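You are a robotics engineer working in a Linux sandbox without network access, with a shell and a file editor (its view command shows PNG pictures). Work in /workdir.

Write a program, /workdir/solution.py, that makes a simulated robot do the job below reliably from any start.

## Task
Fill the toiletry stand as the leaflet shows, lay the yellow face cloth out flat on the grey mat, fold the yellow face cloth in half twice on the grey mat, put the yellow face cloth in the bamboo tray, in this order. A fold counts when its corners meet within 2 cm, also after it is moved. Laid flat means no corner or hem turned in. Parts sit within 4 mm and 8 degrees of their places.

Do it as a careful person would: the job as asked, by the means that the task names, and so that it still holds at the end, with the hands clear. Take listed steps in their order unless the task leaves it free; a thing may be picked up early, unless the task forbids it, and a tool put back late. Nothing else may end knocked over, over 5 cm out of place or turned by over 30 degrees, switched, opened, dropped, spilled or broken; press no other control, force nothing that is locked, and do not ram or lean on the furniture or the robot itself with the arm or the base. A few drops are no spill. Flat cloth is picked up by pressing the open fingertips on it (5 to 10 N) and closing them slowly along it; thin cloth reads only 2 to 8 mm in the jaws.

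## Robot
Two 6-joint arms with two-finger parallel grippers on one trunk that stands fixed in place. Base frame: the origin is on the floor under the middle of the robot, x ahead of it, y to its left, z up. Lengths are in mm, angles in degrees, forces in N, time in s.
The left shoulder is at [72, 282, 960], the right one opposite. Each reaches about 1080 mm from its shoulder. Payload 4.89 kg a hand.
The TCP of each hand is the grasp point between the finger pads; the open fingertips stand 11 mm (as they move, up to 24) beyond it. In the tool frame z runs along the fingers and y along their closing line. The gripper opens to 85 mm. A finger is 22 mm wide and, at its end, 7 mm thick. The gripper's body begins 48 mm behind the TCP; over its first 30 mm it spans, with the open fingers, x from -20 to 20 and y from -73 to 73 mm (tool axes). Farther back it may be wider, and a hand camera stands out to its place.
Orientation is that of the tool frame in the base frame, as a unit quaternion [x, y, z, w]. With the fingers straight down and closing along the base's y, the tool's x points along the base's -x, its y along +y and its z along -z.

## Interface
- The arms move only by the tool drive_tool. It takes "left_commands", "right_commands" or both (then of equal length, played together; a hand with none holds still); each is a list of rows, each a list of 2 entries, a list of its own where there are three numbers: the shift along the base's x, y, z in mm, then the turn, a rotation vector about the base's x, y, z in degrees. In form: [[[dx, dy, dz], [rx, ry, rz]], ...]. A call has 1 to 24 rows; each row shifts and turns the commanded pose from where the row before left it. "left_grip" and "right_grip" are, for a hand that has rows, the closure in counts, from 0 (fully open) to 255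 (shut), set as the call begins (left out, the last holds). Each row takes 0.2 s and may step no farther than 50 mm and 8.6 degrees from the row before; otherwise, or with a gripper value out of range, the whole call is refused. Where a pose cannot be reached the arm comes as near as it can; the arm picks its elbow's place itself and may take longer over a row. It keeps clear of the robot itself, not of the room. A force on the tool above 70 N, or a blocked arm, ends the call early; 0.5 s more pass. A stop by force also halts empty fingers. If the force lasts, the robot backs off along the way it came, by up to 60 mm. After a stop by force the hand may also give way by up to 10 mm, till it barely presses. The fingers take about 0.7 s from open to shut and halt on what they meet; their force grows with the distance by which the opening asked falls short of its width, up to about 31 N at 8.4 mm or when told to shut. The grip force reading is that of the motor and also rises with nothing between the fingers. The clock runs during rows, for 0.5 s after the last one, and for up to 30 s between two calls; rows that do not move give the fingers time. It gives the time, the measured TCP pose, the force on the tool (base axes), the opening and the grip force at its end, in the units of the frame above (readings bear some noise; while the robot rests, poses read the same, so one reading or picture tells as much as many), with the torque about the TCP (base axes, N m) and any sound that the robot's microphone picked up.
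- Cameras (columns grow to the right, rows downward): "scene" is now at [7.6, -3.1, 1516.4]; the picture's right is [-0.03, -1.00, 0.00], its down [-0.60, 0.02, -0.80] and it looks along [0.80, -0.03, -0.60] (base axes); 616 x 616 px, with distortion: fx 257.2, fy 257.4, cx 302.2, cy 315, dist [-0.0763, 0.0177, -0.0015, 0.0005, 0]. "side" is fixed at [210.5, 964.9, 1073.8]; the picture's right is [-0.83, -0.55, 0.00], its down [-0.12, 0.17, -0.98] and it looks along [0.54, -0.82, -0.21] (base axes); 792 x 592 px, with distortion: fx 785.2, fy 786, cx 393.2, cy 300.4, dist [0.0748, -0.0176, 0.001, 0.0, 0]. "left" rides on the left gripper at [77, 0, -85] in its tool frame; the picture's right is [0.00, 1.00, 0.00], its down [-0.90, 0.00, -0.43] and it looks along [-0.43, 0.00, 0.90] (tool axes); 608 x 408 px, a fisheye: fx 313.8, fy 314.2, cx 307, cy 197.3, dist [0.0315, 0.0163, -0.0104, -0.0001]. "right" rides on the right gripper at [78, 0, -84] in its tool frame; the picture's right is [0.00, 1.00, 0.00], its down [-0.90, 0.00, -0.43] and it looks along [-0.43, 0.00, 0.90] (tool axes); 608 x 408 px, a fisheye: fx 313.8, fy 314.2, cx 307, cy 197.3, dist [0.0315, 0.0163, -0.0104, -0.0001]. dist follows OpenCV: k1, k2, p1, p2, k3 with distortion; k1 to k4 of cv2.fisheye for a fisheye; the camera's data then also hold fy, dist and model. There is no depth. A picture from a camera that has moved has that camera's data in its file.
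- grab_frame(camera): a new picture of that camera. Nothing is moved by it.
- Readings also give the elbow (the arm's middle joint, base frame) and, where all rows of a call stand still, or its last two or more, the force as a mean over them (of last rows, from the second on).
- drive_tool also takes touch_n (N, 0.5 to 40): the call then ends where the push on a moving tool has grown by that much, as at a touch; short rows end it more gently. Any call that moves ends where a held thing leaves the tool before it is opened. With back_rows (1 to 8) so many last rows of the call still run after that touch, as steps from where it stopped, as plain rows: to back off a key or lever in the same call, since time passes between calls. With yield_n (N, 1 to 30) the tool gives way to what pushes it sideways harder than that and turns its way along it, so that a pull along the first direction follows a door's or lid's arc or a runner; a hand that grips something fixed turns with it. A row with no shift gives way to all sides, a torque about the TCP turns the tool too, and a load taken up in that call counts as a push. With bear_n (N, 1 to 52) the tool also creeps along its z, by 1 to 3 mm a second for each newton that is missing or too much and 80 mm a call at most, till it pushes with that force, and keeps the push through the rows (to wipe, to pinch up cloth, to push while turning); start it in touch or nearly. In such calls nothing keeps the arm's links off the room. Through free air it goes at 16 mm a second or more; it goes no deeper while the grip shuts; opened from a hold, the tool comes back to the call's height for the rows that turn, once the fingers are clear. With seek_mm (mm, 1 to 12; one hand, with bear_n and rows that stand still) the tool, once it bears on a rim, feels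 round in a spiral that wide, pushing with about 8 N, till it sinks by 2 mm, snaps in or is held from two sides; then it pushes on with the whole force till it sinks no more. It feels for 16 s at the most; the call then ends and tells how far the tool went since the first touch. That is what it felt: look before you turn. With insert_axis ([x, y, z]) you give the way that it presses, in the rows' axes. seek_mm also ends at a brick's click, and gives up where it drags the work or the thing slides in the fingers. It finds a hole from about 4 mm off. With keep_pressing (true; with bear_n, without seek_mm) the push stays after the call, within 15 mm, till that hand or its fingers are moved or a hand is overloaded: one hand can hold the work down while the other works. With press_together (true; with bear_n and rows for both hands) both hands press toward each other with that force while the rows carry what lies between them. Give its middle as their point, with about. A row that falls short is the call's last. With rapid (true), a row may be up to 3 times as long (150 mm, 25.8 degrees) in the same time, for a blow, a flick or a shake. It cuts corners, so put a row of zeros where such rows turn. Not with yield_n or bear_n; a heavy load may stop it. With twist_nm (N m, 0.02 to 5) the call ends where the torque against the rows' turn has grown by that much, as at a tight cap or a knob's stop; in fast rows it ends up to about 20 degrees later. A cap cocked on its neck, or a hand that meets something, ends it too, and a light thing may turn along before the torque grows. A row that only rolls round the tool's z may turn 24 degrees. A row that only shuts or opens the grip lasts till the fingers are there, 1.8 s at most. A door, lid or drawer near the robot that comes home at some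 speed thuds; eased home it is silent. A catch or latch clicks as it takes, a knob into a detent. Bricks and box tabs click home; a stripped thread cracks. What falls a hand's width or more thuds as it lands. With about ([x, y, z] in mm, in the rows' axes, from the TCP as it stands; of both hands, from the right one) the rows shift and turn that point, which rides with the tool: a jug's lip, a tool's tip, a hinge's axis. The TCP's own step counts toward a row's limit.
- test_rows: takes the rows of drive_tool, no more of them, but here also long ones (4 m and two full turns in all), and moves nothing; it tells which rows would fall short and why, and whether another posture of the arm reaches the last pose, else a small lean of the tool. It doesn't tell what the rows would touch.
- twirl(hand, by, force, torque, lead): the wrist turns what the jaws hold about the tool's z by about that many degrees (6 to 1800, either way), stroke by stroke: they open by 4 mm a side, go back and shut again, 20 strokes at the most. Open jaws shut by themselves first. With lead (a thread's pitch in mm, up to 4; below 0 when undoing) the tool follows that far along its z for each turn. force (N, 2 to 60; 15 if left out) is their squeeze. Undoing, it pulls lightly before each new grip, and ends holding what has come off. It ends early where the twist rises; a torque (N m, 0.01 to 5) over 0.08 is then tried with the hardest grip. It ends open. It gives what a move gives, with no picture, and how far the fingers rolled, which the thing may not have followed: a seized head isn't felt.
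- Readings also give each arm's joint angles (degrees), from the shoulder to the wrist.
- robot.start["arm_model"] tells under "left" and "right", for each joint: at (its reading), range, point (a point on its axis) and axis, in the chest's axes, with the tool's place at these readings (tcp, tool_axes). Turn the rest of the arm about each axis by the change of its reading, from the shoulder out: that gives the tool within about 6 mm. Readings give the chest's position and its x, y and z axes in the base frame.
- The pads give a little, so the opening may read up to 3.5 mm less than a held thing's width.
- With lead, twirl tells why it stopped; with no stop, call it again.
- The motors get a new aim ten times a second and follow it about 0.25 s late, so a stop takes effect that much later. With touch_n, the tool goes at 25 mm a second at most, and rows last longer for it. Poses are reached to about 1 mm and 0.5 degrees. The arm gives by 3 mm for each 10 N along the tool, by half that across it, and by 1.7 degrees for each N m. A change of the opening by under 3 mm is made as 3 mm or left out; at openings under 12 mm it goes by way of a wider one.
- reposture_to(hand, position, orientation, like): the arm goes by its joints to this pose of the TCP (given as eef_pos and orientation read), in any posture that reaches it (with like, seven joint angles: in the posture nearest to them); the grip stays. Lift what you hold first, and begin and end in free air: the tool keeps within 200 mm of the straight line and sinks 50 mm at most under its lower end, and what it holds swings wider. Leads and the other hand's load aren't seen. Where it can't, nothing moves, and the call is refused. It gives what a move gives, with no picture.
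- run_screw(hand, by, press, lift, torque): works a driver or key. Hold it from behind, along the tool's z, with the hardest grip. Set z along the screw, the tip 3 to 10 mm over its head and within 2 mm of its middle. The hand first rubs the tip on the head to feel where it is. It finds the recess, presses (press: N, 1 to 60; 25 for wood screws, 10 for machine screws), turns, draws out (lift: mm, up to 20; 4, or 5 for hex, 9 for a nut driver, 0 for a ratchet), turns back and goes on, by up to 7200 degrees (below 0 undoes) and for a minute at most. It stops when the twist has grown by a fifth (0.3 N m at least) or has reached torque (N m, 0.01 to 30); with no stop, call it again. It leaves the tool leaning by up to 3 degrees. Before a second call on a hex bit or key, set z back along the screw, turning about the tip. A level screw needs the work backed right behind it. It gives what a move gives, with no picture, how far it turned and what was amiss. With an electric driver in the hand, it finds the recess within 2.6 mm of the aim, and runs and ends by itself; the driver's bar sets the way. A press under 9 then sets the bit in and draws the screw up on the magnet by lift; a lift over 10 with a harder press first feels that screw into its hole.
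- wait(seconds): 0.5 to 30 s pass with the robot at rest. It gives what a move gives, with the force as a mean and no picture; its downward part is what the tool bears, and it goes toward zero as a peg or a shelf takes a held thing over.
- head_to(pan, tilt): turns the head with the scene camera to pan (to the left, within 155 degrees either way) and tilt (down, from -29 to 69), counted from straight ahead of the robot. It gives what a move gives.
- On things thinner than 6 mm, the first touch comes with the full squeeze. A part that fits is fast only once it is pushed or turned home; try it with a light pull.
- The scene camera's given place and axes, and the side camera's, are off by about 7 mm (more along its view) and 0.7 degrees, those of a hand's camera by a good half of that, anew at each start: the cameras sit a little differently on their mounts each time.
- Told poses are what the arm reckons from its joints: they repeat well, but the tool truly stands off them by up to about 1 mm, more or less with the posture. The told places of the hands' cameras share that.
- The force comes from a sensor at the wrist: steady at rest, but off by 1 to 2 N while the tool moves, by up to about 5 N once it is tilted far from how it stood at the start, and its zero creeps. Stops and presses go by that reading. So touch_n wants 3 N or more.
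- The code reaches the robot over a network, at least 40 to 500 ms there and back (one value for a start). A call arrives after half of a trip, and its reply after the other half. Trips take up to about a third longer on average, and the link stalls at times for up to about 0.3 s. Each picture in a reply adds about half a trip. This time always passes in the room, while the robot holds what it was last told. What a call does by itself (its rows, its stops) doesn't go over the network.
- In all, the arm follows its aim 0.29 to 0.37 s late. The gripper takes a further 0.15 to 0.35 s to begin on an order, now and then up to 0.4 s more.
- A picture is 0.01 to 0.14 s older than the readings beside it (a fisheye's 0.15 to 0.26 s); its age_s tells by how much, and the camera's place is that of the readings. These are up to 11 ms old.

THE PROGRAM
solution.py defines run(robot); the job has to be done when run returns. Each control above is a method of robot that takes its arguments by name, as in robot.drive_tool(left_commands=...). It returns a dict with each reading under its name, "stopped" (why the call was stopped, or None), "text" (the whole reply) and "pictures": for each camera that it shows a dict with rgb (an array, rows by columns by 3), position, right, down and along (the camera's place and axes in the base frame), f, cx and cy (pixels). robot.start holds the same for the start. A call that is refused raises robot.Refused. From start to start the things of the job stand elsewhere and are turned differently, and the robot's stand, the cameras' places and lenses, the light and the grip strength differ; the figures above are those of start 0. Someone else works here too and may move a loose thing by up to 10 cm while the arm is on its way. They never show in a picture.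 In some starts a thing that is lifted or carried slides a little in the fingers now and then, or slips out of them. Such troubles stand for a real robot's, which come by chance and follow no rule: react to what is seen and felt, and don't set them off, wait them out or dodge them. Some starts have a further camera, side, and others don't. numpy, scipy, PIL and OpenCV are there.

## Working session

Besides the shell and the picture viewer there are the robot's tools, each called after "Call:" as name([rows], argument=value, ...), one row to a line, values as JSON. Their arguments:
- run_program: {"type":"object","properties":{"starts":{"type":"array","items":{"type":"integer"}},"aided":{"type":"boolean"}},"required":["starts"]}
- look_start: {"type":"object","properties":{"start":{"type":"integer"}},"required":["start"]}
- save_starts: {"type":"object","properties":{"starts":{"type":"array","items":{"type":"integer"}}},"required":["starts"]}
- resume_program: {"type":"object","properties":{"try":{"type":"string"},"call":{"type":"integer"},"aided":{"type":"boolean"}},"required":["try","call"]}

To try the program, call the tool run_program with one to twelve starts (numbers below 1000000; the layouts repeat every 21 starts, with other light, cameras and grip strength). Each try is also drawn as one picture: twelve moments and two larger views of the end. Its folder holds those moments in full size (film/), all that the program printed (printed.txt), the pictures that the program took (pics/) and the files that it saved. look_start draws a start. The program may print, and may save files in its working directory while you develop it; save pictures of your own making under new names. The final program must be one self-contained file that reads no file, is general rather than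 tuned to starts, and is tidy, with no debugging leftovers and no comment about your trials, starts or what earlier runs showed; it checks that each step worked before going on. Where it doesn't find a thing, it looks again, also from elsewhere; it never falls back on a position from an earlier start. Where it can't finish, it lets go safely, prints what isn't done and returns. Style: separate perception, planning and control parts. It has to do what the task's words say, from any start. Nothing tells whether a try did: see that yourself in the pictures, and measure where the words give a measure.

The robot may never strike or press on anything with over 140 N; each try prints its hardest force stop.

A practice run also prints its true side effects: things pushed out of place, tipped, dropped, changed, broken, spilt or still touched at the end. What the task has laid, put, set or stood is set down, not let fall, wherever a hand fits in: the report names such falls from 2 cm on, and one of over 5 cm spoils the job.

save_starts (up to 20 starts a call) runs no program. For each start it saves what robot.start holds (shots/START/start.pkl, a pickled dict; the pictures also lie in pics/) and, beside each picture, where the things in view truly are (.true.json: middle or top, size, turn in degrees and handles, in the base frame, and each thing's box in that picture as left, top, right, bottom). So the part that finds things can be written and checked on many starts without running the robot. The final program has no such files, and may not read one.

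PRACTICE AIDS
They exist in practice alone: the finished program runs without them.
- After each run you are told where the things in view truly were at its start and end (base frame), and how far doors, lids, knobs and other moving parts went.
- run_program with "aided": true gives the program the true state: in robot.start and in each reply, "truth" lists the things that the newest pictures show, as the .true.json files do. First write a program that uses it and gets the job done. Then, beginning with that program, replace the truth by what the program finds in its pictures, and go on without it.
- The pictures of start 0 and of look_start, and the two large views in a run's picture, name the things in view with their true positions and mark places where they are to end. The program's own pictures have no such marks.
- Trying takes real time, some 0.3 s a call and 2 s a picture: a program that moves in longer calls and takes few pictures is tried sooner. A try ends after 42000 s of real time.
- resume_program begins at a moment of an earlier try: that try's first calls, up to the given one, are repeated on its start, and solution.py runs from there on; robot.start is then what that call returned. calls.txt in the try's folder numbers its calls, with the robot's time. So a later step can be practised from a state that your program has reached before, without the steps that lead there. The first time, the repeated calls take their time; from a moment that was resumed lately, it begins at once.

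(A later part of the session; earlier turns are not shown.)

```bash
cd /workdir; sed -n 700,1180p solution.py
```

```text
    if part is DISH:
        yield Body(part, at_height(view.to_plane(spot, z + body_height / 2), z + body_height), -UP)


def guesses_on(view, part, spot, stand):
    """The part in a hole of the stand or on top of it, if the pixel shows a place there."""
    for hole in STAND_PARTS if part is not SOAP else [SOAP]:
        body = seated(part, stand).moved(at_height((hole.hole - part.hole) * stand.axes[0], 0))
        if norm(view.project(body.middle) - spot) < 30 * view.scale_at(body.middle):
            yield body
    yield from (body for body in guesses_at(view, part, spot, stand.z) if stand.outside_by(body.middle) < 5)


def fit_resting(view, clear, body):
    """fit_body, by the motions that leave the body resting on a level surface."""
    return fit_body(view, clear, body, 10 * np.eye(3)[:2], 20 * UP if body.tilt > 45 else ())


def find_part(view, part, area, stand=None):
    """The part within an area, or None, and how well it matches. It may lie or lean, but more likely stands."""
    def rated(body):
        return body, match(view, view.clear, body) - 0.1 * (body.tilt > UPRIGHT)

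    found = [(None, 0.0)]
    for spot in spots_of(view, part, area):
        guesses = chain(guesses_at(view, part, spot, area.z), guesses_on(view, part, spot, stand) if stand else ())
        found += [rated(fit_resting(view, view.clear, guess)) for guess in guesses]
        if max(quality for _, quality in found) > SURE_MATCH:
            break
    body, quality = max(found, key=lambda option: option[1])
    if body and quality < SURE_MATCH:
        leaning, better = rated(fit_body(view, view.clear, body, 10 * np.eye(3), 20 * np.eye(3), reaches=(9, 6, 4, 2.5)))
        if better > quality + 0.1 and leaning.axis @ body.axis < np.cos(np.radians(UPRIGHT)):
            body, quality = leaning, better
    return (body if quality > GOOD_MATCH else None), quality


def find_again(view, body, others=()):
    """The body once more, near where it is thought to rest, or None."""
    clear, away = view.clear_of(others), at_height(unit(body.foot[:2] - view.origin[:2]), 0)
    fits = [fit_resting(view, clear, body.moved(shift * away)) for shift in (0, -5, 5)]
    found = max(fits, key=lambda fit: match(view, clear, fit))
    return found if match(view, clear, found) > GOOD_MATCH else None


def find_in_hand(view, body):
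    """The held body, at another place only if it clearly is not where it was thought to be; or None."""
    slides = sorted(np.arange(-6, body.part.height - body.part.tip_height, 6), key=abs)
    fits = [fit_body(view, view.clear, body.moved(-slide * UP), np.diag([0.5, 0.5, 8]), reaches=(4, 2.5))
            for slide in slides]
    matches = [match(view, view.clear, fit) - 0.05 * (norm(fit.foot - body.foot) > 4) for fit in fits]
    found = fits[int(np.argmax(matches))]
    if max(matches) < GOOD_MATCH:
        return None
    return found if norm(found.foot - body.foot) > 4 else body


def find_seated(view, part, stand, others=()):
    """The part if it sits in its place in the stand, else None."""
    clear, place = view.clear_of(others), seated(part, stand)
    found = fit_body(view, clear, place, 3 * np.eye(3)[:2], reaches=(3.5, 2.5))
    least_match, farthest = (FAIR_MATCH, 4.0) if part is SOAP else (GOOD_MATCH, 2.5)
    return found if match(view, clear, found) > least_match and norm(found.foot - place.foot) < farthest else None


def box_points(rect, height):
    """Points on the top and bottom rims of a box whose top is the rectangle."""
    rim = rect.rim(2, share=1.0)[0]
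    return np.concatenate([at_height(rim, rect.z), at_height(rim, rect.z - height)])


def fit_box(view, likeness, clear, rect, height, holes=(), focus=None, reaches=(9, 5, 3)):
    """Move a box on the table till its outline lies on the edges of its colour and its holes, given as
    (place along it, radius), lie on dark discs. What is near the focus counts most.
    Gives the box and the share of the visible edges that agree with it."""
    darkness, arc = -np.log(view.lightness + 6), np.arange(-110, 111, 7.5)
    near_rims = [heading(arc + bearing(view.origin[:2] - rect.to_base([place, 0]))) for place, _ in holes]

    def outline(box):
        return view.to_plane(view.project(box_points(box, height)), box.z)

    def misfit(values, rim, discs):
        box = replace(rect, centre=values[:2], yaw=values[2])
        errors = [beyond_hull(outline(box), rim) - values[3]]
        errors += [norm(box.to_local(disc) - [place, 0], axis=1) - radius - values[4]
                   for disc, (place, radius) in zip(discs, holes)]
        return np.concatenate(errors)

    def weighted(values, rim, discs):
        points = np.concatenate([rim, *discs])
        weight = 1 if focus is None else 0.3 + np.exp(-(norm(points - focus, axis=1) / 60) ** 2)
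        drift = values - [*rect.centre, rect.yaw, 0, 0]
        return np.concatenate([misfit(values, rim, discs) * weight, drift * [0.02, 0.02, 0.05, 1, 1]])

    values, box = np.array([*rect.centre, rect.yaw, 0, 0]), rect
    for reach in reaches:
        edges = [view.level_edges(likeness, clear, *along_hull(outline(box), 120), box.z, reach)]
        edges += [view.level_edges(darkness, clear, box.to_base([place, 0]) + radius * ring, ring, box.z, reach)
                  for (place, radius), ring in zip(holes, near_rims)]
        rim, *discs = [view.to_plane(pixels[fall > 0.15], box.z) for pixels, fall in edges]
        values = least_squares(weighted, values, args=(rim, discs), loss="cauchy", f_scale=reach / 6).x
        box = replace(rect, centre=values[:2], yaw=values[2])
    visible = sum(np.isfinite(fall).sum() for _, fall in edges)
    return box, float((np.abs(misfit(values, rim, discs)) < 1.5).sum() / max(visible, 50))


def fit_stand(view, stand, filled, bodies, focus=None):
    """The stand near where it is thought to be, and how well it fits. filled are the parts that are in it."""
    holes = [(part.hole, part.profile[0][1] + 1.2) for part in STAND_PARTS if part not in filled]
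    clear = view.clear_of(list(bodies) + [seated(part, stand) for part in filled])
    return fit_box(view, view.likeness("walnut"), clear, stand, STAND_HEIGHT, holes, focus)


def boxes_of(view, likeness, area, size, height):
    """Rough places of boxes of this size and colour, with their length along their first axis."""
    plan = Plan(view, area.centre, area.size.max() / 2, area.z + height, pitch=2.0)
    patches = cv2.morphologyEx(opened(plan.of(likeness * view.clear) > 0.5, 1), cv2.MORPH_CLOSE, disc(3))
    for outline in plan.outlines(patches)[:4]:
        rect = enclosing_rect(outline, area.z + height)
        if rect.size[1] > 1.3 * rect.size[0]:
            rect = enclosing_rect(outline, rect.z, 90)
        if np.all(np.abs(rect.size - size - 8) < 28):
            yield replace(rect, size=size)


def find_stand(view, area, filled):
    """The stand, with its first axis toward the mug's hole, or None."""
    best, best_fit = None, 0.55
    wood = np.max([view.likeness(name) for name in ["walnut"] + [part.colour for part in filled if part.cap]], axis=0)
    for rect in boxes_of(view, wood, area, STAND_SIZE, STAND_HEIGHT):
        for turn in (0, 180):
            stand, _ = fit_stand(view, replace(rect, yaw=rect.yaw + turn), filled, ())
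            stand, fit = fit_stand(view, stand, filled, ())
            fit += 0.05 * sum(find_seated(view, part, stand) is not None for part in filled)
            if fit > best_fit:
                best, best_fit = stand, fit
    return best


def find_tray(view, area):
    """The tray's rim, or None."""
    wood = np.max([view.likeness(name) for name in ("bamboo", "walnut", "orange")], axis=0)
    wood *= view.yellowness < CLOTH_YELLOWNESS
    for rect in boxes_of(view, wood, area, TRAY_SIZE, TRAY_HEIGHT):
        tray, fit = fit_box(view, wood, view.clear, rect, TRAY_HEIGHT)
        if fit > 0.4:
            return tray
    return None


# ------------------------------------------------------------------------------------------------------
# The cloth
# ------------------------------------------------------------------------------------------------------

@dataclass(frozen=True)
class Tip:
    """A pointed place of the cloth's outline: the point, where its two edges would meet, and their directions."""
    index: int
    pos: np.ndarray
    apex: np.ndarray
    edges: np.ndarray

    @property
    def angle(self):
        return (bearing(self.edges[0]) - bearing(self.edges[1])) % 360

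    @property
    def inward(self):
        return unit(self.edges.sum(0))

    @property
    def flaw(self):
        """How unlike a true corner of the cloth it is: under 1 for most of those, over 2 for most folds."""
        return abs(self.angle - 90) / 25 + norm(self.apex - self.pos) / 6


class Cloth:
    """The cloth's outline from above, counter-clockwise with a point every millimetre, and which of
    its points are true edges rather than the border of the picture or of the hand."""

    def __init__(self, outline, seen, z):
        self.outline, self.seen, self.z = outline, seen, z
        self.centre = outline.mean(0)

    @property
    def is_whole(self):
        return bool(self.seen.mean() > 0.98)

    def depth_at(self, point):
        """How far a point lies inside the outline."""
        return cv2.pointPolygonTest(self.outline.astype(np.float32), tuple(map(float, point)), True)

    def stretch(self, first, last):
        """The outline from one index on to another."""
        return self.outline[np.arange(first, first + (last - first) % len(self.outline) + 1) % len(self.outline)]

    def bends(self, legs, bluntest):
        """The indices where the outline turns outward most sharply, measured over legs of a length."""
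        before, after = (np.roll(self.outline, shift, 0) - self.outline for shift in (legs, -legs))
        angles = np.degrees(np.arctan2(cross(after, before), (before * after).sum(1))) % 360
        peaks = (angles < bluntest) & (angles == minimum_filter1d(angles, round(1.4 * legs), mode="wrap"))
        return np.flatnonzero(peaks & minimum_filter1d(self.seen, 2 * legs - 3, mode="wrap"))

    @cached_property
    def tips(self):
        tips = []
        for i in self.bends(22, 150):
            lines = [line_through(self.stretch(i - 39, i - 8)), line_through(self.stretch(i + 8, i + 39))]
            edges = np.array([direction * np.sign(direction @ (middle - self.outline[i])) for middle, direction in lines])
            if 20 < (bearing(edges[0]) - bearing(edges[1])) % 360 < 150:
                apex, near = crossing(*lines), self.stretch(i - 15, i + 15)
                tips.append(Tip(int(i), near[norm(near - apex, axis=1).argmin()], apex, edges))
        return tips

    def bow(self, tip, other):
        """How far the outline strays from the straight line between two tips, on its straighter way round."""
        return min(float(np.abs(cross(self.stretch(a.index, b.index) - a.pos, unit(b.pos - a.pos))).max())
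                   for a, b in ((tip, other), (other, tip)))

    @cached_property
    def corners(self):
        """The four-sided figure that fits the outline: far left, near left, near right, far right."""
        rect = enclosing_rect(self.outline, 0.0)
        corners = []
        for signs in ((1, 1), (-1, 1), (-1, -1), (1, -1)):
            local = rect.to_local(self.outline) / rect.size * signs
            halves = [(local[:, axis] > 0) & (np.abs(local[:, 1 - axis] - 0.22) < 0.17) for axis in (0, 1)]
            if min(half.sum() for half in halves) < 10:
                return rect.corners
            corners.append(crossing(*(line_through(self.outline[half]) for half in halves)))
        return np.array(corners)

    @property
    def corner_points(self):
        """The outline's own corners, in the figure's order: truer than the figure's where the sides bow."""
        diagonals = unit(self.corners - self.centre)
        return self.outline[(self.outline @ diagonals.T).argmax(0)] + CLOTH_THICKNESS / 2 * diagonals

    def corners_from(self, direction):
        """The figure's corners, counter-clockwise from the one that lies farthest in a direction."""
        return np.roll(self.corners, -np.argmax(self.corners @ direction), 0)

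    @property
    def sides(self):
        """The lengths of the figure's sides: left, near, right, far."""
        return norm(self.corners - np.roll(self.corners, -1, 0), axis=1)

    @property
    def size(self):
        """The figure's depth (from near to far) and width."""
        return self.sides.reshape(2, 2).mean(0)

    @property
    def bluntness(self):
        """How far the outline stays from the figure's corners, at the worst."""
        return float(norm(self.corners[:, None] - self.outline, axis=2).min(1).max())

    @property
    def waviness(self):
        """How far the outline strays from the figure's sides, at the worst."""
        return float(np.abs(beyond_hull(self.corners, self.outline)).max())


def find_cloth(view, z):
    """The cloth, taken to lie at a height, or None."""
    plan = Plan(view, view.to_plane(view.centre, z), 480, z)
    clear = plan.of(view.clear) > 0.99
    outlines = plan.outlines(opened(clear & (plan.of(view.unbleached) > CLOTH_YELLOWNESS), 1))
    if not outlines or area_of(outlines[0]) < (CLOTH_SIDE / 4) ** 2:
        return None
    ring = gaussian_filter1d(outlines[0], 1.0, axis=0, mode="wrap")
    ring = np.vstack([ring, ring[:1]])
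    run = np.concatenate([[0], np.cumsum(norm(np.diff(ring, axis=0), axis=1))])
    outline = np.stack([np.interp(np.arange(run[-1]), run, ring[:, axis]) for axis in (0, 1)], -1)
    inland = cv2.erode(clear.astype(np.float32), disc(4), borderValue=0)
    return Cloth(outline, pick(inland, outline - plan.corner) > 0.5, z)


def judge_flat(cloth, mat):
    """Whether the cloth lies on the mat with no corner or hem turned in."""
    return bool(cloth.is_whole and np.abs(cloth.sides - CLOTH_SIDE - 2).max() < 9 and cloth.bluntness < 9
                and cloth.waviness < 10 and mat.outside_by(cloth.corners).max() < 0)


def judge_folded(cloth, layers_deep, layers_wide):
    """Whether the outline is that of the cloth folded so often each way, with its corners together."""
    excess = cloth.size - CLOTH_SIDE / np.array([layers_deep, layers_wide])
    return bool(cloth.is_whole and -18 < excess.min() and excess.max() < 20 and cloth.bluntness < 22
                and cloth.waviness < 18)


def find_top_edge(view, corner, along, inward, z):
    """The line on which the uppermost layer ends near a corner: the innermost straight step from shade to light."""
    depths, slopes, run = np.arange(-15, 40, 0.5), np.arange(-0.24, 0.25, 0.04), np.arange(15.0, 55.0)
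    across = depths[:, None, None] + slopes[:, None] * (run - run.mean())
    probes = at_height(corner + across[..., None] * inward + run[:, None] * along, z)
    tone = np.log(view.sample(view.lightness, probes) + 6)
    steps = np.percentile(tone[3:] - tone[:-3], 30, axis=2)
    strongest = steps.max(1)
    peaks = np.flatnonzero((strongest > 0.03) & (strongest == maximum_filter1d(strongest, 7)))
    i = peaks[-1] if len(peaks) else strongest.argmax()
    return corner + depths[i:i + 4].mean() * inward + run.mean() * along, unit(along + slopes[steps[i].argmax()] * inward)


def find_layer_ends(view, corner, inward, z):
    """Where layers end at a corner of the folded cloth: first the uppermost layer's corner, then all those
    that stand out of the outline. None if the corner is not there."""
    cloth = find_cloth(view, z)
    if cloth is None or abs(cloth.depth_at(corner)) > 25:
        return None
    sides = heading(bearing(inward) + np.array([-45, 45]))
    top = crossing(find_top_edge(view, corner, *sides, z), find_top_edge(view, corner, *sides[::-1], z))
    near = np.flatnonzero(norm(cloth.outline - corner, axis=1) < 50)
    outermost = near[(cloth.outline[near] @ inward).argmin()]
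    return np.vstack([top, cloth.outline[outermost], cloth.outline[np.intersect1d(cloth.bends(5, 140), near)]])


def judge_meeting(ends, allowed_gap):
    """Whether the layers' ends at a corner all lie within a gap of each other."""
    return ends is not None and bool(norm(ends[:, None] - ends, axis=2).max() <= allowed_gap)


def judge_unmoved(view, cloth):
    """Whether the cloth under the hand still has its outline where it was."""
    outward = -left_of(unit(np.roll(cloth.outline, -8, 0) - np.roll(cloth.outline, 8, 0)))
    inside, outside = (at_height(cloth.outline + way * 12 * outward, cloth.z) for way in (-1, 1))
    near = norm(cloth.outline - view.hand_pose.pos[:2], axis=1) < 90
    visible = near & cloth.seen & (view.sample(view.clear, inside) > 0.9) & (view.sample(view.clear, outside) > 0.9)
    wrong = view.sample(view.unbleached, inside) < view.sample(view.unbleached, outside) + 0.15
    return bool((wrong & visible).sum() < 20 + 0.5 * visible.sum())


# ======================================================================================================
# Planning
# ======================================================================================================

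def hand_spheres(pose, opening):
    """Spheres that cover the fingers, the gripper and its camera: their middles and their radii."""
    half = opening / 2
    paired = [(0, half + 3, tip_length(opening) - 10, 11), (0, half + 8, -10, 14), (0, half + 14, -35, 20),
              (0, 53, -63, 22), (0, 25, -68, 22)]
    spheres = np.array(paired + [(x, -y, z, radius) for x, y, z, radius in paired]
                       + [(0, 0, -105, 42), (0, 0, -150, 45), (83, 0, -98, 28), (-50, 0, -120, 28)])
    return pose.to_base(spheres[:, :3]), spheres[:, 3]


def clearance(pose, opening, bodies, boxes=()):
    """The narrowest gap between the hand and bodies, or boxes that are given by their tops."""
    middles, radii = hand_spheres(pose, opening)
    distances = [body.distance_to(middles) for body in bodies]
    distances += [np.hypot(np.maximum(box.outside_by(middles), 0), np.maximum(middles[:, 2] - box.z, 0))
                  for box in boxes]
    return min([np.inf] + [float((distance - radii).min()) for distance in distances])


def yaws_closing_along(direction, liked):
    """The yaws at which the fingers close along a direction, the nearest to the liked one first."""
    return sorted(wrap(bearing(direction) - 90, 180) + np.array([-180, 0, 180]), key=lambda yaw: abs(yaw - liked))


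def walls_of(tray):
    return [Rect(tray.to_base(normal * (tray.size - TRAY_WALL) / 2), tray.yaw,
                 np.where(normal, TRAY_WALL, tray.size), tray.z) for normal in SQUARE_NORMALS]


# ------------------------------------------------------------------------------------------------------
# Taking and placing the parts
# ------------------------------------------------------------------------------------------------------

AMPLE_CLEARANCE = 14.0
CARRY_MARGIN = 24.0


@dataclass(frozen=True)
class Transfer:
    """How a part gets to its place: the hand's pose and opening as it takes it, and its yaw as it lets go."""
    grasp: Pose
    opening: float
    place_yaw: float


def grasp_pose(body, yaw, lean):
    """The pose that takes an upright part, leaning about the closing line only."""
    part = body.part
    pose = Pose(body.foot + UP * (part.tip_height + 11 * np.sin(np.radians(abs(lean)))), yaw, lean * heading(yaw))
    along, tips = pose.axes[:, 2], tip_length(2 * part.radius)
    return pose.moved(at_height(along * min(tips, part.height / 5), 0) - along * tips)


def release_opening(part):
    return 2 * part.radius + 14


def placing_pose(pose, body, foot, yaw):
    """The pose in which a hand that holds the body has its foot at a place, after turning it about the vertical."""
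    turn = heading(yaw - pose.yaw)
    turned = Pose(pose.pos, yaw, pose.lean[0] * turn + pose.lean[1] * left_of(turn))
    return turned.moved(foot - body.carried(pose, turned).foot)


def plan_transfer(hand, body, goal, others, stand, liked_turn):
    """The way to take a part and to set it in its place that best keeps the hand clear of all else; None if the
    part stands too far off. Where there is room, the hand takes it turned by the liked angle from the arm's direction."""
    def best(place, lean, openings, boxes, liked=0):
        """(merit, pose, opening) of the best grasp of a part at a place."""
        options = []
        for turn, opening in product(range(-105, 106, 15), openings):
            pose = grasp_pose(place, bearing(outward_from(hand, place.foot)) + turn, lean)
            if wrist_span(hand, pose.up(100)) < LONGEST_SPAN - 5:
                gap = min(clearance(pose, opening, others, boxes), AMPLE_CLEARANCE)
                options.append((gap - 0.06 * abs(turn - liked) - 0.25 * (openings[0] - opening), pose, opening))
        return max(options, key=lambda option: option[0], default=None)

    openings = [min(FULL_OPENING, 2 * body.part.radius + spare) for spare in (26, 14)]
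    transfers = []
    for lean in range(0, 33, 4):
        take = best(body, lean, openings, [stand], liked_turn)
        place = best(goal, lean, [release_opening(body.part)], [])
        if take and place:
            transfers.append((take[0] + place[0] - 0.2 * lean, Transfer(take[1], take[2], place[1].yaw)))
    return max(transfers, key=lambda option: option[0])[1] if transfers else None


def middle_grasps(hand, body, toward_top, opening, table_z):
    """Poses within reach that take a part across its middle, and how awkward they are."""
    tips = tip_length(2 * body.part.radius)
    for yaw, lean, roll in product(yaws_closing_along(left_of(toward_top), 0), range(-30, 61, 5), (0, -12, 12, -22, 22)):
        pose = Pose(body.middle, yaw, -lean * toward_top).turned(Rotation.from_rotvec(roll * body.axis, degrees=True))
        pose = pose.moved((10 - tips) * pose.axes[:, 2])
        lowest = pose.to_base(list(product((-11, 11), (-opening / 2 - 5, opening / 2 + 5), [tips])))[:, 2].min()
        pose = pose.up(max(0, table_z + 1 - lowest))
        if yaw_is_possible(hand, pose.pos, pose.yaw) and wrist_span(hand, pose.up(60)) < LONGEST_SPAN:
            yield pose, 0.4 * abs(roll) + 0.1 * abs(lean)


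def plan_fetching(hand, body, spot, others, stand):
    """How to take a fallen or distant part and to set it down at a free spot: upright if the hand can turn it
    so far, else on its side with its foot away from the robot. Gives the grasp, the opening and the last pose."""
    opening, options = min(FULL_OPENING, 2 * body.part.radius + 22), []
    table = Rect(spot[:2], 0.0, np.array([2000.0, 2000.0]), stand.z - STAND_HEIGHT - 4)
    toward_top = unit(body.axis[:2]) if UPRIGHT < body.tilt < UPSIDE_DOWN else -outward_from(hand, body.foot)
    hinge, outward = at_height(-left_of(toward_top), 0), outward_from(hand, spot)
    for grasp, awkwardness in middle_grasps(hand, body, toward_top, opening, stand.z - STAND_HEIGHT):
        merit = min(clearance(grasp, opening, others, [stand, table]), 4) * 3 - awkwardness
        for tilt, turn in product((0, 90), range(-180, 180, 30)):
            pose = grasp.turned(Rotation.from_rotvec(turn * UP, degrees=True)
                                * Rotation.from_rotvec((body.tilt - tilt) * hinge, degrees=True))
            held = body.carried(grasp, pose)
            pose = pose.moved(spot - at_height(held.middle, held.solids[0][:, 2].min()))
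            if (norm(pose.lean) < 62 and yaw_is_possible(hand, spot, pose.yaw)
                    and wrist_span(hand, pose.up(150)) < LONGEST_SPAN
                    and clearance(pose, opening, others, [stand, table]) > 2):
                worth = -40 - 10 * held.axis[:2] @ outward if tilt else (pose.lean @ outward - 2 * norm(pose.lean)) / 10
                options.append((merit + worth - abs(turn) / 60, grasp, pose))
    if not options:
        raise Trouble(f"the {body.part.name} is where the hand cannot take it")
    _, grasp, pose = max(options, key=lambda option: option[0])
    return grasp, opening, pose


def carry_height(pose, body, halts, others, stand):
    """How high the foot of a held part has to be for it and the hand to pass all else. A halt is a place and a yaw."""
    radius = body.part.radius
    poses = [placing_pose(pose, body, at_height(place, stand.z + CARRY_MARGIN), yaw) for place, yaw in halts]
    poses = [a.toward(b, share) for a, b in zip(poses, poses[1:]) for share in np.linspace(0, 1, 25)]
    feet = np.array([body.carried(pose, step).foot[:2] for step in poses])
    tops = [other.top for other in others
            if norm(feet - other.middle[:2], axis=1).min() < radius + other.part.radius + 18
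            or min(clearance(step, 2 * radius, [other]) for step in poses) < 8]
    return max([stand.z] + tops) + CARRY_MARGIN


def plan_part_way(pose, body, goal, yaw, others, stand):
    """Where a carried part's foot halts: lifted, just over the stand's side, and over the goal.
    It comes in square to the stand, so that it need not go over the parts in there. A part that slides down
    on the way is seen at the second halt, before it can push the stand far."""
    side = np.copysign(STAND_SIZE[1] / 2 + body.part.radius - 8, stand.to_local(body.foot)[1])
    places = np.array([body.foot[:2], goal.foot[:2] + side * stand.axes[1], goal.foot[:2]])
    return at_height(places, carry_height(pose, body, zip(places, (pose.yaw, yaw, yaw)), others, stand))
```

```bash
cd /workdir; sed -n 1180,1680p solution.py
```

```text
def tap_offsets():
    """Where to try a part on its hole, the likeliest first."""
    rings = [radius * heading(np.arange(count) * 360 / count + turn)
             for radius, count, turn in ((1.7, 4, 0), (2.6, 4, 45), (3.6, 8, 0))]
    return np.concatenate([[[0, 0]], *rings])


# ------------------------------------------------------------------------------------------------------
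# Spreading, folding and carrying the cloth
# ------------------------------------------------------------------------------------------------------

SHUT_TIPS = 23.0
FROM_SIDE, FROM_HEM = 16.0, 20.0    # where a corner is pinched
OVERHANG = 36.0                     # how far the folded cloth's corner is pushed over the table's edge


@dataclass(frozen=True)
class Pinch:
    """Poses just over the cloth for one hand or both and how wide the fingers begin; then the openings by
    which they gather the cloth, and how the hands advance with each of these."""
    poses: dict
    opening: float = 42.0
    gathering: tuple = (16.0,)
    advance: tuple = (0.0, 0.0, 0.0)


@dataclass(frozen=True)
class Surroundings:
    """The mat, the table's edge, and what the hands have to keep clear of."""
    mat: Rect
    edge: Edge
    bodies: list
    boxes: list

    def allows(self, hand, pose, opening):
        fingertips = pose.to_base([[0, side * opening / 2, SHUT_TIPS] for side in (1, -1)])
        return (self.edge.overhang(fingertips).max() < -10 and yaw_is_possible(hand, pose.pos, pose.yaw)
                and wrist_span(hand, pose) <= LONGEST_SPAN + 1
                and all(clearance(pose, share * opening, self.bodies, self.boxes) > 0 for share in (1, 0.5, 0)))


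def tips_of(pose):
    return pose.to_base([0, 0, SHUT_TIPS])


def tips_at(hand, xy, z, yaw, lean=(0.0, 0.0)):
    """A pose within reach that has the shut fingertips at a point."""
    tips = at_height(xy, z)
    pose = Pose(tips, yaw, lean)
    pose = within_reach(hand, pose.moved(tips - tips_of(pose)))
    return pose.moved(tips - tips_of(pose))


def level_pinch(hand, xy, z, yaw):
    """Like tips_at, but it leans sideways first to gain reach, which leaves both fingertips at one height."""
    sideways = heading(yaw) * np.sign(heading(yaw) @ outward_from(hand, xy))
    poses = [tips_at(hand, xy, z, yaw, lean * sideways) for lean in range(0, 19, 2)]
    return min(poses, key=lambda pose: slant_of(pose) + norm(pose.lean) / 10)


def slant_of(pose):
    """By how many degrees the closing line is off the level."""
    return float(np.degrees(np.arcsin(abs(pose.axes[2, 1]))))


def plan_tip_pinch(hand, tip, around, liked_yaw):
    """A pinch at a tip: across one of its hems if it looks like a true corner, else along its middle; or None."""
    grips = [(tip.pos + FROM_HEM * tip.inward, tip.inward)]
    if tip.flaw < 1.1:
        grips = [(tip.apex + FROM_SIDE * along + FROM_HEM * across, across)
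                 for along, across in (tip.edges, tip.edges[::-1])]
    poses = [level_pinch(hand, place, around.mat.z + 11, yaw)
             for place, across in grips for yaw in yaws_closing_along(across, liked_yaw)]
    poses = [pose for pose in poses if around.allows(hand, pose, Pinch.opening)]
    if not poses:
        return None
    return Pinch({hand: min(poses, key=lambda pose: abs(pose.yaw - liked_yaw) + 15 * slant_of(pose))})


def plan_first_tip(cloth, around, shunned):
    """The tip by which the right hand is to lift the cloth, and its pinch; or None."""
    def cost(tip):
        return tip.flaw + norm(tip.pos - around.mat.centre) / 150 + 2 * sum(norm(tip.pos - at) < 55 for at in shunned)

    for tip in sorted(cloth.tips, key=cost):
        pinch = plan_tip_pinch("right", tip, around, 0)
        if pinch:
            return tip, pinch
    return None


def plan_middle_pinch(cloth, around):
    """A pinch of either hand well inside the cloth, to fetch it from where its tips cannot be had; or None."""
    places = sorted((cloth.centre + cloth.outline[::40]) / 2, key=lambda place: norm(place - around.mat.centre))
    for place, yaw in product([cloth.centre] + places, (0, 45, -45, 90)):
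        hand = "left" if place[1] > 0 else "right"
        pose = level_pinch(hand, place, around.mat.z + 11, yaw)
        if cloth.depth_at(place) > Pinch.opening / 2 and around.allows(hand, pose, Pinch.opening):
            return Pinch({hand: pose})
    return None


def plan_unfurling(pose, tip, mat, tray):
    """The right hand's way to let the cloth hang from one tip, and its way to lay it across the mat,
    which ends short of the tray."""
    start, way, top = tips_of(pose)[:2], heading(-105), mat.centre + [-10, 120]
    yaw = pose.yaw + wrap(bearing(way) - bearing(-tip.inward))
    if not yaw_is_possible("right", top, yaw):
        yaw = wrap(yaw, 180)
    hanging = [tips_at("right", start + share * (top - start), mat.z + height, pose.yaw + share * (yaw - pose.yaw))
               for share, height in ((0.05, 240), (0.3, 400), (1, 384))]
    end = 350 - np.clip(20 - tray.outside_by(top + 350 * way), 0, 60)
    laying = [tips_at("right", top + run * way, mat.z + height, yaw) for run, height in ((90, 254), (230, 114), (end, 54))]
    return hanging, laying


def plan_second_tip(cloth, held, around):
    """A pinch of the left hand at the side of a cloth that the right hand holds at one end, or None."""
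    if not cloth.tips:
        return None
    tail = max(cloth.tips, key=lambda tip: norm(tip.pos - held))
    sides = [tip for tip in cloth.tips if tip is not tail and 0.7 < norm(tip.pos - held) / CLOTH_SIDE < 1.23]
    for tip in sorted(sides, key=lambda tip: 15 * tip.flaw - abs(cross(unit(tail.pos - held), tip.pos - held))):
        pinch = plan_tip_pinch("left", tip, around, 150 if tip.pos[0] > around.mat.centre[0] else 0)
        if pinch:
            return pinch
    return None


def plan_hem_pinch(left, right, inward, around):
    """A pinch across a hem by both hands, at the corners that end it; or None."""
    along, poses = unit(left - right), {}
    for hand, corner in (("left", left), ("right", right)):
        place = corner - SIDE[hand] * FROM_SIDE * along + FROM_HEM * inward
        options = [level_pinch(hand, place, around.mat.z + 9, yaw) for yaw in yaws_closing_along(inward, 90)]
        poses[hand] = next((pose for pose in options if around.allows(hand, pose, Pinch.opening)), None)
    return Pinch(poses) if all(poses.values()) else None


def plan_corner_pair(cloth, around, shunned):
    """A pinch at the two tips that most likely are neighbouring corners, or None."""
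    options = []
    for pair in combinations(cloth.tips, 2):
        left, right = sorted(pair, key=lambda tip: -tip.pos[1])
        span, skew = norm(left.apex - right.apex), abs(bearing(left.apex - right.apex) - 90)
        inward = left_of(unit(left.apex - right.apex))
        inward *= np.sign(inward @ (left.inward + right.inward))
        cost = (left.flaw + right.flaw + abs(span - CLOTH_SIDE) / 25 + cloth.bow(left, right) / 15 + 0.5 * inward[0]
                + 1.2 * sum(norm(tip.pos - at) < 55 for tip in pair for at in shunned))
        pinch = cost < 6 and skew < 55 and plan_hem_pinch(left.apex, right.apex, inward, around)
        if pinch:
            options.append((cost + skew / 60 + sum(map(slant_of, pinch.poses.values())) / 15, pinch))
    return min(options, key=lambda option: option[0])[1] if options else None


def plan_close_look(corner, inward, z):
    """A hand's pose that has its camera straight over a corner of the cloth."""
    pose = Pose(at_height(corner, z + 155), bearing(inward), -10 * inward)
    return pose.moved(pose.pos - pose.to_base(CAMERA_PLACE))


def plan_stretching(poses, mat, away):
    """The ways of both hands, as far apart as they are, to let the cloth hang and to lay it on the mat:
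    away from the robot, or toward it."""
    left, right = (tips_of(poses[hand])[:2] for hand in HANDS)
    span, turn, start = norm(left - right), wrap(90 - bearing(left - right)), mat.to_local((left + right) / 2)

    def way(stations):
        return {hand: [tips_at(hand, mat.to_base([x, y]) + SIDE[hand] * span / 2 * heading(90 - turn * (1 - share)),
                               mat.z + height, np.clip(poses[hand].yaw + share * turn, -135, 135))
                       for x, y, height, share in stations] for hand in HANDS}

    if away:
        hanging = [(*start, 90, 0), (*(start + [-120, 0]) / 2, 220, 0.5), (-150, 0, 310, 1), (-202, 0, 294, 1)]
        laying = [(-202, 0, 244, 1), (-132, 0, 224, 1), (48, 0, 64, 1), (98, 0, 21, 1), (113, 0, 16, 1)]
    else:
        hanging = [(*start, 94, 0), (*(start + [-60, 0]) / 2, 214, 0.5), (-80, -30, 344, 1), (105, -45, 344, 1)]
        laying = [(95, -45, 294, 1), (5, -40, 204, 1), (-100, -15, 74, 1), (-130, 0, 28, 1)]
    return way(hanging), way(laying)


def fold_way(hand, pose, goal, z, arc):
    """A hand's way from where it pinched to a goal. The arc gives the share of the way, the fingertips' height
    over z and how far the fingers point back toward the crease."""
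    start = tips_of(pose)[:2]
    return [tips_at(hand, start + share * (goal - start), z + height, pose.yaw, lean * unit(start - goal))
            for share, height, lean in arc]


def plan_first_fold(cloth, around):
    """The pinch of the far corners, and both hands' ways that lay them on the near ones; or None.
    They go a little to the right, since the second fold takes the inner layer farther than the outer one."""
    far_left, near_left, near_right, far_right = cloth.corner_points
    inward = unit(near_left + near_right - far_left - far_right)
    pinch = plan_hem_pinch(far_left, far_right, inward, around)
    if pinch is None:
        return None
    leftward = unit(near_left - near_right)
    goals = {"left": near_left - 57.5 * inward - (FROM_SIDE + 4.5) * leftward,
             "right": near_right - 53.5 * inward + (FROM_SIDE - 10.5) * leftward}
    arc = ((0.05, 29, 0), (0.2, 69, 0), (0.5, 99, 10), (0.8, 76, 25), (0.95, 44, 30), (1, 26, 30))
    return pinch, {hand: fold_way(hand, pinch.poses[hand], goals[hand], around.mat.z, arc) for hand in HANDS}


def plan_second_fold(cloth, around):
    """The left hand's pinch of both layers at the left end, and its way that lays it on the right end; or None.
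    The hand advances as it closes, so that the inner finger stays put and does not drag the upper layer."""
    far_left, near_left, near_right, far_right = cloth.corners
    start, end = 0.65 * near_left + 0.35 * far_left, 0.65 * near_right + 0.35 * far_right
    way = unit(end - start)
    pose = tips_at("left", start + 19 * way, around.mat.z + 11, yaws_closing_along(way, 0)[0], 9 * way)
    if not around.allows("left", pose, 50):
        return None
    arc = ((0.16, 30, -6), (0.2, 70, 0), (0.5, 105, 10), (0.8, 80, 24), (0.95, 45, 30), (1, 21, 30))
    return (Pinch({"left": pose}, 50, (38.7, 27.3, 16), at_height(7.3 * way, 0)),
            {"left": fold_way("left", pose, end - 36 * way + left_of(way), around.mat.z, arc)})


def plan_push(quarter, around):
    """The right hand's way, with the open fingertips behind the first crease, that pushes and turns the folded
    cloth till its loose corner points over the table's edge. The corners begin with that one.
    The fingers lean over the crease, so that it cannot roll up along them."""
    edge, mat, middle = around.edge, around.mat, quarter.mean(0)
    crease = (quarter[1] + quarter[2]) / 2
    turn = wrap(bearing(edge.inward) - bearing(middle - quarter[0]))
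    ahead = bearing(-left_of(quarter[2] - quarter[1]))
    run = min(0.0, edge.overhang(middle) + norm(middle - quarter[0]) - OVERHANG)
    way = heading(np.clip(wrap(ahead + turn * 0.65 - bearing(edge.inward)), -50, 50) + bearing(edge.inward))
    shift = run * way / (way @ edge.inward)
    poses = []
    for share, gap in ((0, 25), (0, 6), (0.25, 6), (0.5, 6), (0.75, 6), (1, 6)):
        yaw = ahead + share * turn
        pose = tips_at("right", middle + share * shift + (norm(crease - middle) + gap) * heading(yaw), mat.z + 7, yaw,
                       22 * heading(yaw))
        poses.append(pose.moved((SHUT_TIPS - tip_length(FULL_OPENING)) * pose.axes[:, 2]))
    return poses


def plan_edge_grip(quarter, around):
    """The right hand's pose with one finger under the loose corner and one over it; None unless it overhangs enough."""
    corner, inward = quarter[0], unit(quarter[2] - quarter[0])
    overhang = around.edge.overhang(corner)
    if overhang < OVERHANG - 5:
        return None
    place = corner + min(40, overhang + 2) * inward + 5 * left_of(inward)
    return tips_at("right", place, around.mat.z + 6, yaws_closing_along(inward, -90)[0], 60 * inward)


def plan_carry(grip, tray, mat):
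    """The right hand's way to lift the folded cloth by a corner, and its way to lay it along the tray's diagonal."""
    start, inward, length = tips_of(grip)[:2], unit(grip.lean), 170.0
    lifting = [tips_at("right", start + run * inward, mat.z + height, grip.yaw, grip.lean)
               for run, height in ((3, 39), (25, 90), (76, 158), (94, length + 55))]
    turn = wrap(tray.yaw + 25 - bearing(inward), 90) + 20
    inward, floor = heading(bearing(inward) + turn), tray.z - TRAY_HEIGHT + TRAY_FLOOR
    middle = tray.centre + 7 * left_of(inward)
    laying = [tips_at("right", middle + run * inward, floor + height, grip.yaw + turn, lean * inward)
              for run, height, lean in ((65, length + 55, 60), (65, 156, 60), (35, 128, 60), (-7, 82, 60),
                                        (-43, 41, 50), (-55, 24, 40))]
    return {"right": lifting}, {"right": laying}


# ======================================================================================================
# Control
# ======================================================================================================

STILL = [[0, 0, 0], [0, 0, 0]]
LONGEST_CALL, LONGEST_TURN = 24, 7.0


def grip_counts(opening):
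    return int(np.clip(round(255 * (1 - opening / FULL_OPENING)), 0, 255))


def rows_along(hand, start, goal, count):
    """The drive rows that take a hand to the goal in so many steps, and the pose where they end."""
    poses = [start] + [within_reach(hand, start.toward(goal, i / count)) for i in range(1, count + 1)]
    return [[(b.pos - a.pos).tolist(), (b.rotation * a.rotation.inv()).as_rotvec(degrees=True).tolist()]
            for a, b in zip(poses, poses[1:])], poses[-1]


class Arms:
    """Moves both arms and takes pictures with their cameras."""

    def __init__(self, robot):
        self.robot, self.state = robot, robot.start
        self.mount = {hand: np.zeros_like(MOUNT_SPREAD) for hand in HANDS}
        self.white, self.mat = {hand: np.ones(3) for hand in HANDS}, None

    def pose(self, hand):
        pos = self.state[hand + "_eef_pos"]
        return Pose.from_reading(pos, self.state[hand + "_orientation"], bearing(outward_from(hand, pos)))

    def opening(self, hand):
        return self.state[hand + "_grip_width"]

    def is_gripping(self, hand):
        return self.state[hand + "_gripper_force"] > 5 and self.opening(hand) > 1.5

    def force(self, hand):
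        return np.array(self.state[hand + "_ft_force"])

    def look(self, hand):
        picture = self.robot.grab_frame(camera=hand)["pictures"][hand]
        return View(picture, self.pose(hand), self.opening(hand), self.mount[hand], self.white[hand], self.mat)

    def _drive(self, rows, openings, options):
        """Send the rows, in several calls if they are many. Gives why they were stopped, or None."""
        grips = {hand + "_grip": grip_counts(opening) for hand, opening in (openings or {}).items()}
        for first in range(0, len(next(iter(rows.values()))), LONGEST_CALL):
            commands = {hand + "_commands": rows[hand][first:first + LONGEST_CALL] for hand in rows}
            self.state = self.robot.drive_tool(**commands, **grips, **options)
            grips = {}
            if self.state["stopped"]:
                break
        return self.state["stopped"]

    def move(self, ways, openings=None, step=45.0, settle=0, **options):
        """Take hands through their lists of poses, in time with each other.
        Gives why they did not get to the end, or None."""
        rows, last = {hand: [] for hand in ways}, {hand: self.pose(hand) for hand in ways}
        for goals in zip(*ways.values()):
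            count = max(int(norm(goal.pos - last[hand].pos) / step) + 1 for hand, goal in zip(ways, goals))
            while True:
                legs = {hand: rows_along(hand, last[hand], goal, count) for hand, goal in zip(ways, goals)}
                turn = max(norm(row[1]) for leg, _ in legs.values() for row in leg)
                if turn <= LONGEST_TURN:
                    break
                count = int(count * turn / LONGEST_TURN) + 1
            for hand, (leg, end) in legs.items():
                rows[hand] += leg
                last[hand] = end
        stopped = self._drive({hand: rows[hand] + [STILL] * settle for hand in ways}, openings, options)
        if not stopped and any(norm(self.pose(hand).pos - last[hand].pos) > 12 for hand in ways):
            return "fell short"
        return stopped

    def go(self, hand, *poses, opening=None, **options):
        return self.move({hand: poses}, None if opening is None else {hand: opening}, **options)

    def set_opening(self, hands, opening, rows=1, **options):
        return self._drive({hand: [STILL] * rows for hand in hands}, {hand: opening for hand in hands}, options)

    def bear(self, hands, force, rows=3, **options):
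        return self._drive({hand: [STILL] * rows for hand in hands}, None, dict(options, bear_n=force))

    def travel(self, goals, height, opening=None):
        """Take hands to poses: straight up to a height, across, and straight down; then let them come to rest."""
        ways = {}
        for hand, goal in goals.items():
            start = self.pose(hand)
            level = height if norm(goal.pos[:2] - start.pos[:2]) > 15 or abs(goal.yaw - start.yaw) > 10 else 0
            ways[hand] = [pose.up(max(0, level - pose.pos[2])) for pose in (start, goal)] + [goal]
        return self.move(ways, None if opening is None else dict.fromkeys(goals, opening), settle=2)


# ======================================================================================================
# The job
# ======================================================================================================

def parking_pose(hand):
    return Pose([500, 480 * SIDE[hand], USUAL_TABLE_HEIGHT + 360])


class Workplace:
    """The arms with their cameras calibrated, the mat from which all searches start, and the table's edge."""

    def __init__(self, arms):
        self.arms = arms
        self.mat = self._locate_mat()
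        views = {hand: self._look_round_mat(hand) for hand in HANDS}
        self.mat, arms.mount = calibrate(views, self.mat)
        arms.white, arms.mat = {hand: table_colour(views[hand], self.mat) for hand in HANDS}, self.mat
        self.table_z = self.mat.z - MAT_THICKNESS
        for hand in HANDS:
            for view in views[hand]:
                view.white = arms.white[hand]
        self.edge = find_table_edge(views["left"] + views["right"], self.mat)

    def above_mat(self, x, y, height, yaw=0.0, lean=(0.0, 0.0)):
        return Pose(at_height(self.mat.centre + [x, y], self.mat.z + height), yaw, lean)

    def level_at(self, point):
        """The height of the mat or the table under a point."""
        return self.mat.z if self.mat.outside_by(point) < 0 else self.table_z

    def region(self, x, y, size):
        """A piece of the table, counted from the mat's middle."""
        return Rect(self.mat.centre + [x, y], 0.0, np.array(size, float), self.table_z)

    def _locate_mat(self):
        height = USUAL_TABLE_HEIGHT + 390
        self.arms.travel({"right": parking_pose("right")}, height - 30)
        for x, y in ((660, 60), (660, 220), (660, -100), (560, 60), (760, 60)):
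            self.arms.travel({"left": Pose([x, y, height], 0, (6, 0))}, height - 30, FULL_OPENING)
            mat = find_mat(self.arms.look("left"))
            if mat:
                return mat
        raise Trouble("the grey mat is not to be seen")

    def _look_round_mat(self, hand):
        side, views = SIDE[hand], []
        for x, y, height, yaw, lean in ((-110, 10, 375, 0, 6), (-100, 0, 190, 0, 0), (-20, -50, 250, 90, 0),
                                        (-60, 60, 220, -45, 25), (0, 100, 330, -90, 0), (30, 50, 220, -150, 0)):
            pose = self.above_mat(x, side * y, height, side * yaw, lean * heading(side * yaw))
            self.arms.go(hand, pose, opening=FULL_OPENING, settle=2)
            views.append(self.arms.look(hand))
        self.arms.go(hand, self.above_mat(-180, 350 * side, 350), parking_pose(hand))
        return views


class StandJob:
    """Puts the parts in the stand in the leaflet's order."""

    HAND = "left"
    TURNS = (0, 0, 60, -60, 0, 30, -30, 90, -90, 0)   # of the hand in each attempt, to see the part from other sides
    LOOKOUTS = ((-110, 330, 360), (0, 400, 360), (-120, 440, 250), (70, 440, 250), (70, 240, 250), (-120, 240, 250),
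                (-110, 10, 375), (-30, 600, 300))

    def __init__(self, place):
        self.place, self.arms = place, place.arms
        self.area = place.region(90, 320, (630, 1000))
        self.safe_height = place.table_z + 170
        self.stand, self.filled, self.loose = None, [], {}
        self.held, self.turn = None, 0

    def run(self):
        self.search(LEAFLET_ORDER)
        for part in LEAFLET_ORDER:
            if not any(self.transfer(part, turn) for turn in self.TURNS):
                raise Trouble(f"the {part.name} does not get into the stand")
            self.filled.append(part)
            del self.loose[part]
        self.arms.travel({self.HAND: parking_pose(self.HAND)}, self.safe_height)

    def others(self, part):
        return ([body for other, body in self.loose.items() if other is not part]
                + [seated(other, self.stand) for other in self.filled])

    def view_from(self, pose, opening=FULL_OPENING):
        self.arms.travel({self.HAND: pose}, self.safe_height, opening)
        return self.arms.look(self.HAND)

    def search(self, parts):
        """Look over the table, from as many places as it takes to find the stand and these parts."""
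        stand, matches = None, {}
        for count, lookout in enumerate(self.LOOKOUTS, 1):
            view = self.view_from(self.place.above_mat(*lookout))
            stand = stand or find_stand(view, self.area, self.filled)
            for part in parts:
                body, quality = find_part(view, part, self.area, stand)
                if body and quality > matches.get(part, 0):
                    self.loose[part], matches[part] = body, quality
            if stand and len(matches) == len(parts) and count >= 2:
                self.stand = stand
                return
        raise Trouble("not to be seen: " + ", ".join(["the stand"] * (not stand)
                                                     + [f"the {p.name}" for p in parts if p not in matches]))

    def plan(self, body):
        goal = seated(body.part, self.stand)
        return plan_transfer(self.HAND, body, goal, self.others(body.part), self.stand, self.turn)

    def inspect(self, part):
        """Look at a part and its neighbours from above it. Gives the part, or None if it is not there."""
        if part not in self.loose:
            self.search([part])
        place = self.loose[part].middle
        transfer = self.plan(standing(part, place, self.place.table_z))
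        short_of_it = Pose(at_height(place[:2] - 90 * outward_from(self.HAND, place), self.safe_height))
        view = self.view_from(transfer.grasp.up(115) if transfer else short_of_it)
        for other, body in list(self.loose.items()):
            if norm(body.middle - place) < 200:
                near = Rect(body.middle[:2], 0.0, np.array([270.0, 270.0]), self.place.level_at(body.middle))
                seen, quality = find_part(view, other, near, self.stand)
                if seen and (other is part or quality > SURE_MATCH):
                    self.loose[other] = seen
                elif other is part:
                    del self.loose[part]
                    return None
        return self.loose[part]

    def fetch(self, body):
        """Take a fallen or distant part, and set it down on the mat, upright if the hand can turn it so far."""
        spot = self.place.above_mat(-50, 40, 0).pos
        grasp, opening, goal = plan_fetching(self.HAND, body, spot, self.others(body.part), self.stand)
        self.arms.travel({self.HAND: grasp.up(60)}, self.safe_height, opening)
        self.arms.go(self.HAND, grasp, step=5, touch_n=6, settle=1)
        self.arms.set_opening([self.HAND], 0)
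        if self.holds(body.part) and not self.arms.travel({self.HAND: goal.up(35)}, self.safe_height + 20):
            self.arms.go(self.HAND, goal.up(-15), step=3, touch_n=4)
            self.loose[body.part] = body.carried(grasp, goal)
        self.let_go(body.part)

    def transfer(self, part, turn):
        """One attempt to get a part into its place. Says whether it is there."""
        self.turn = turn
        body = self.inspect(part)
        if body is None:
            return False
```

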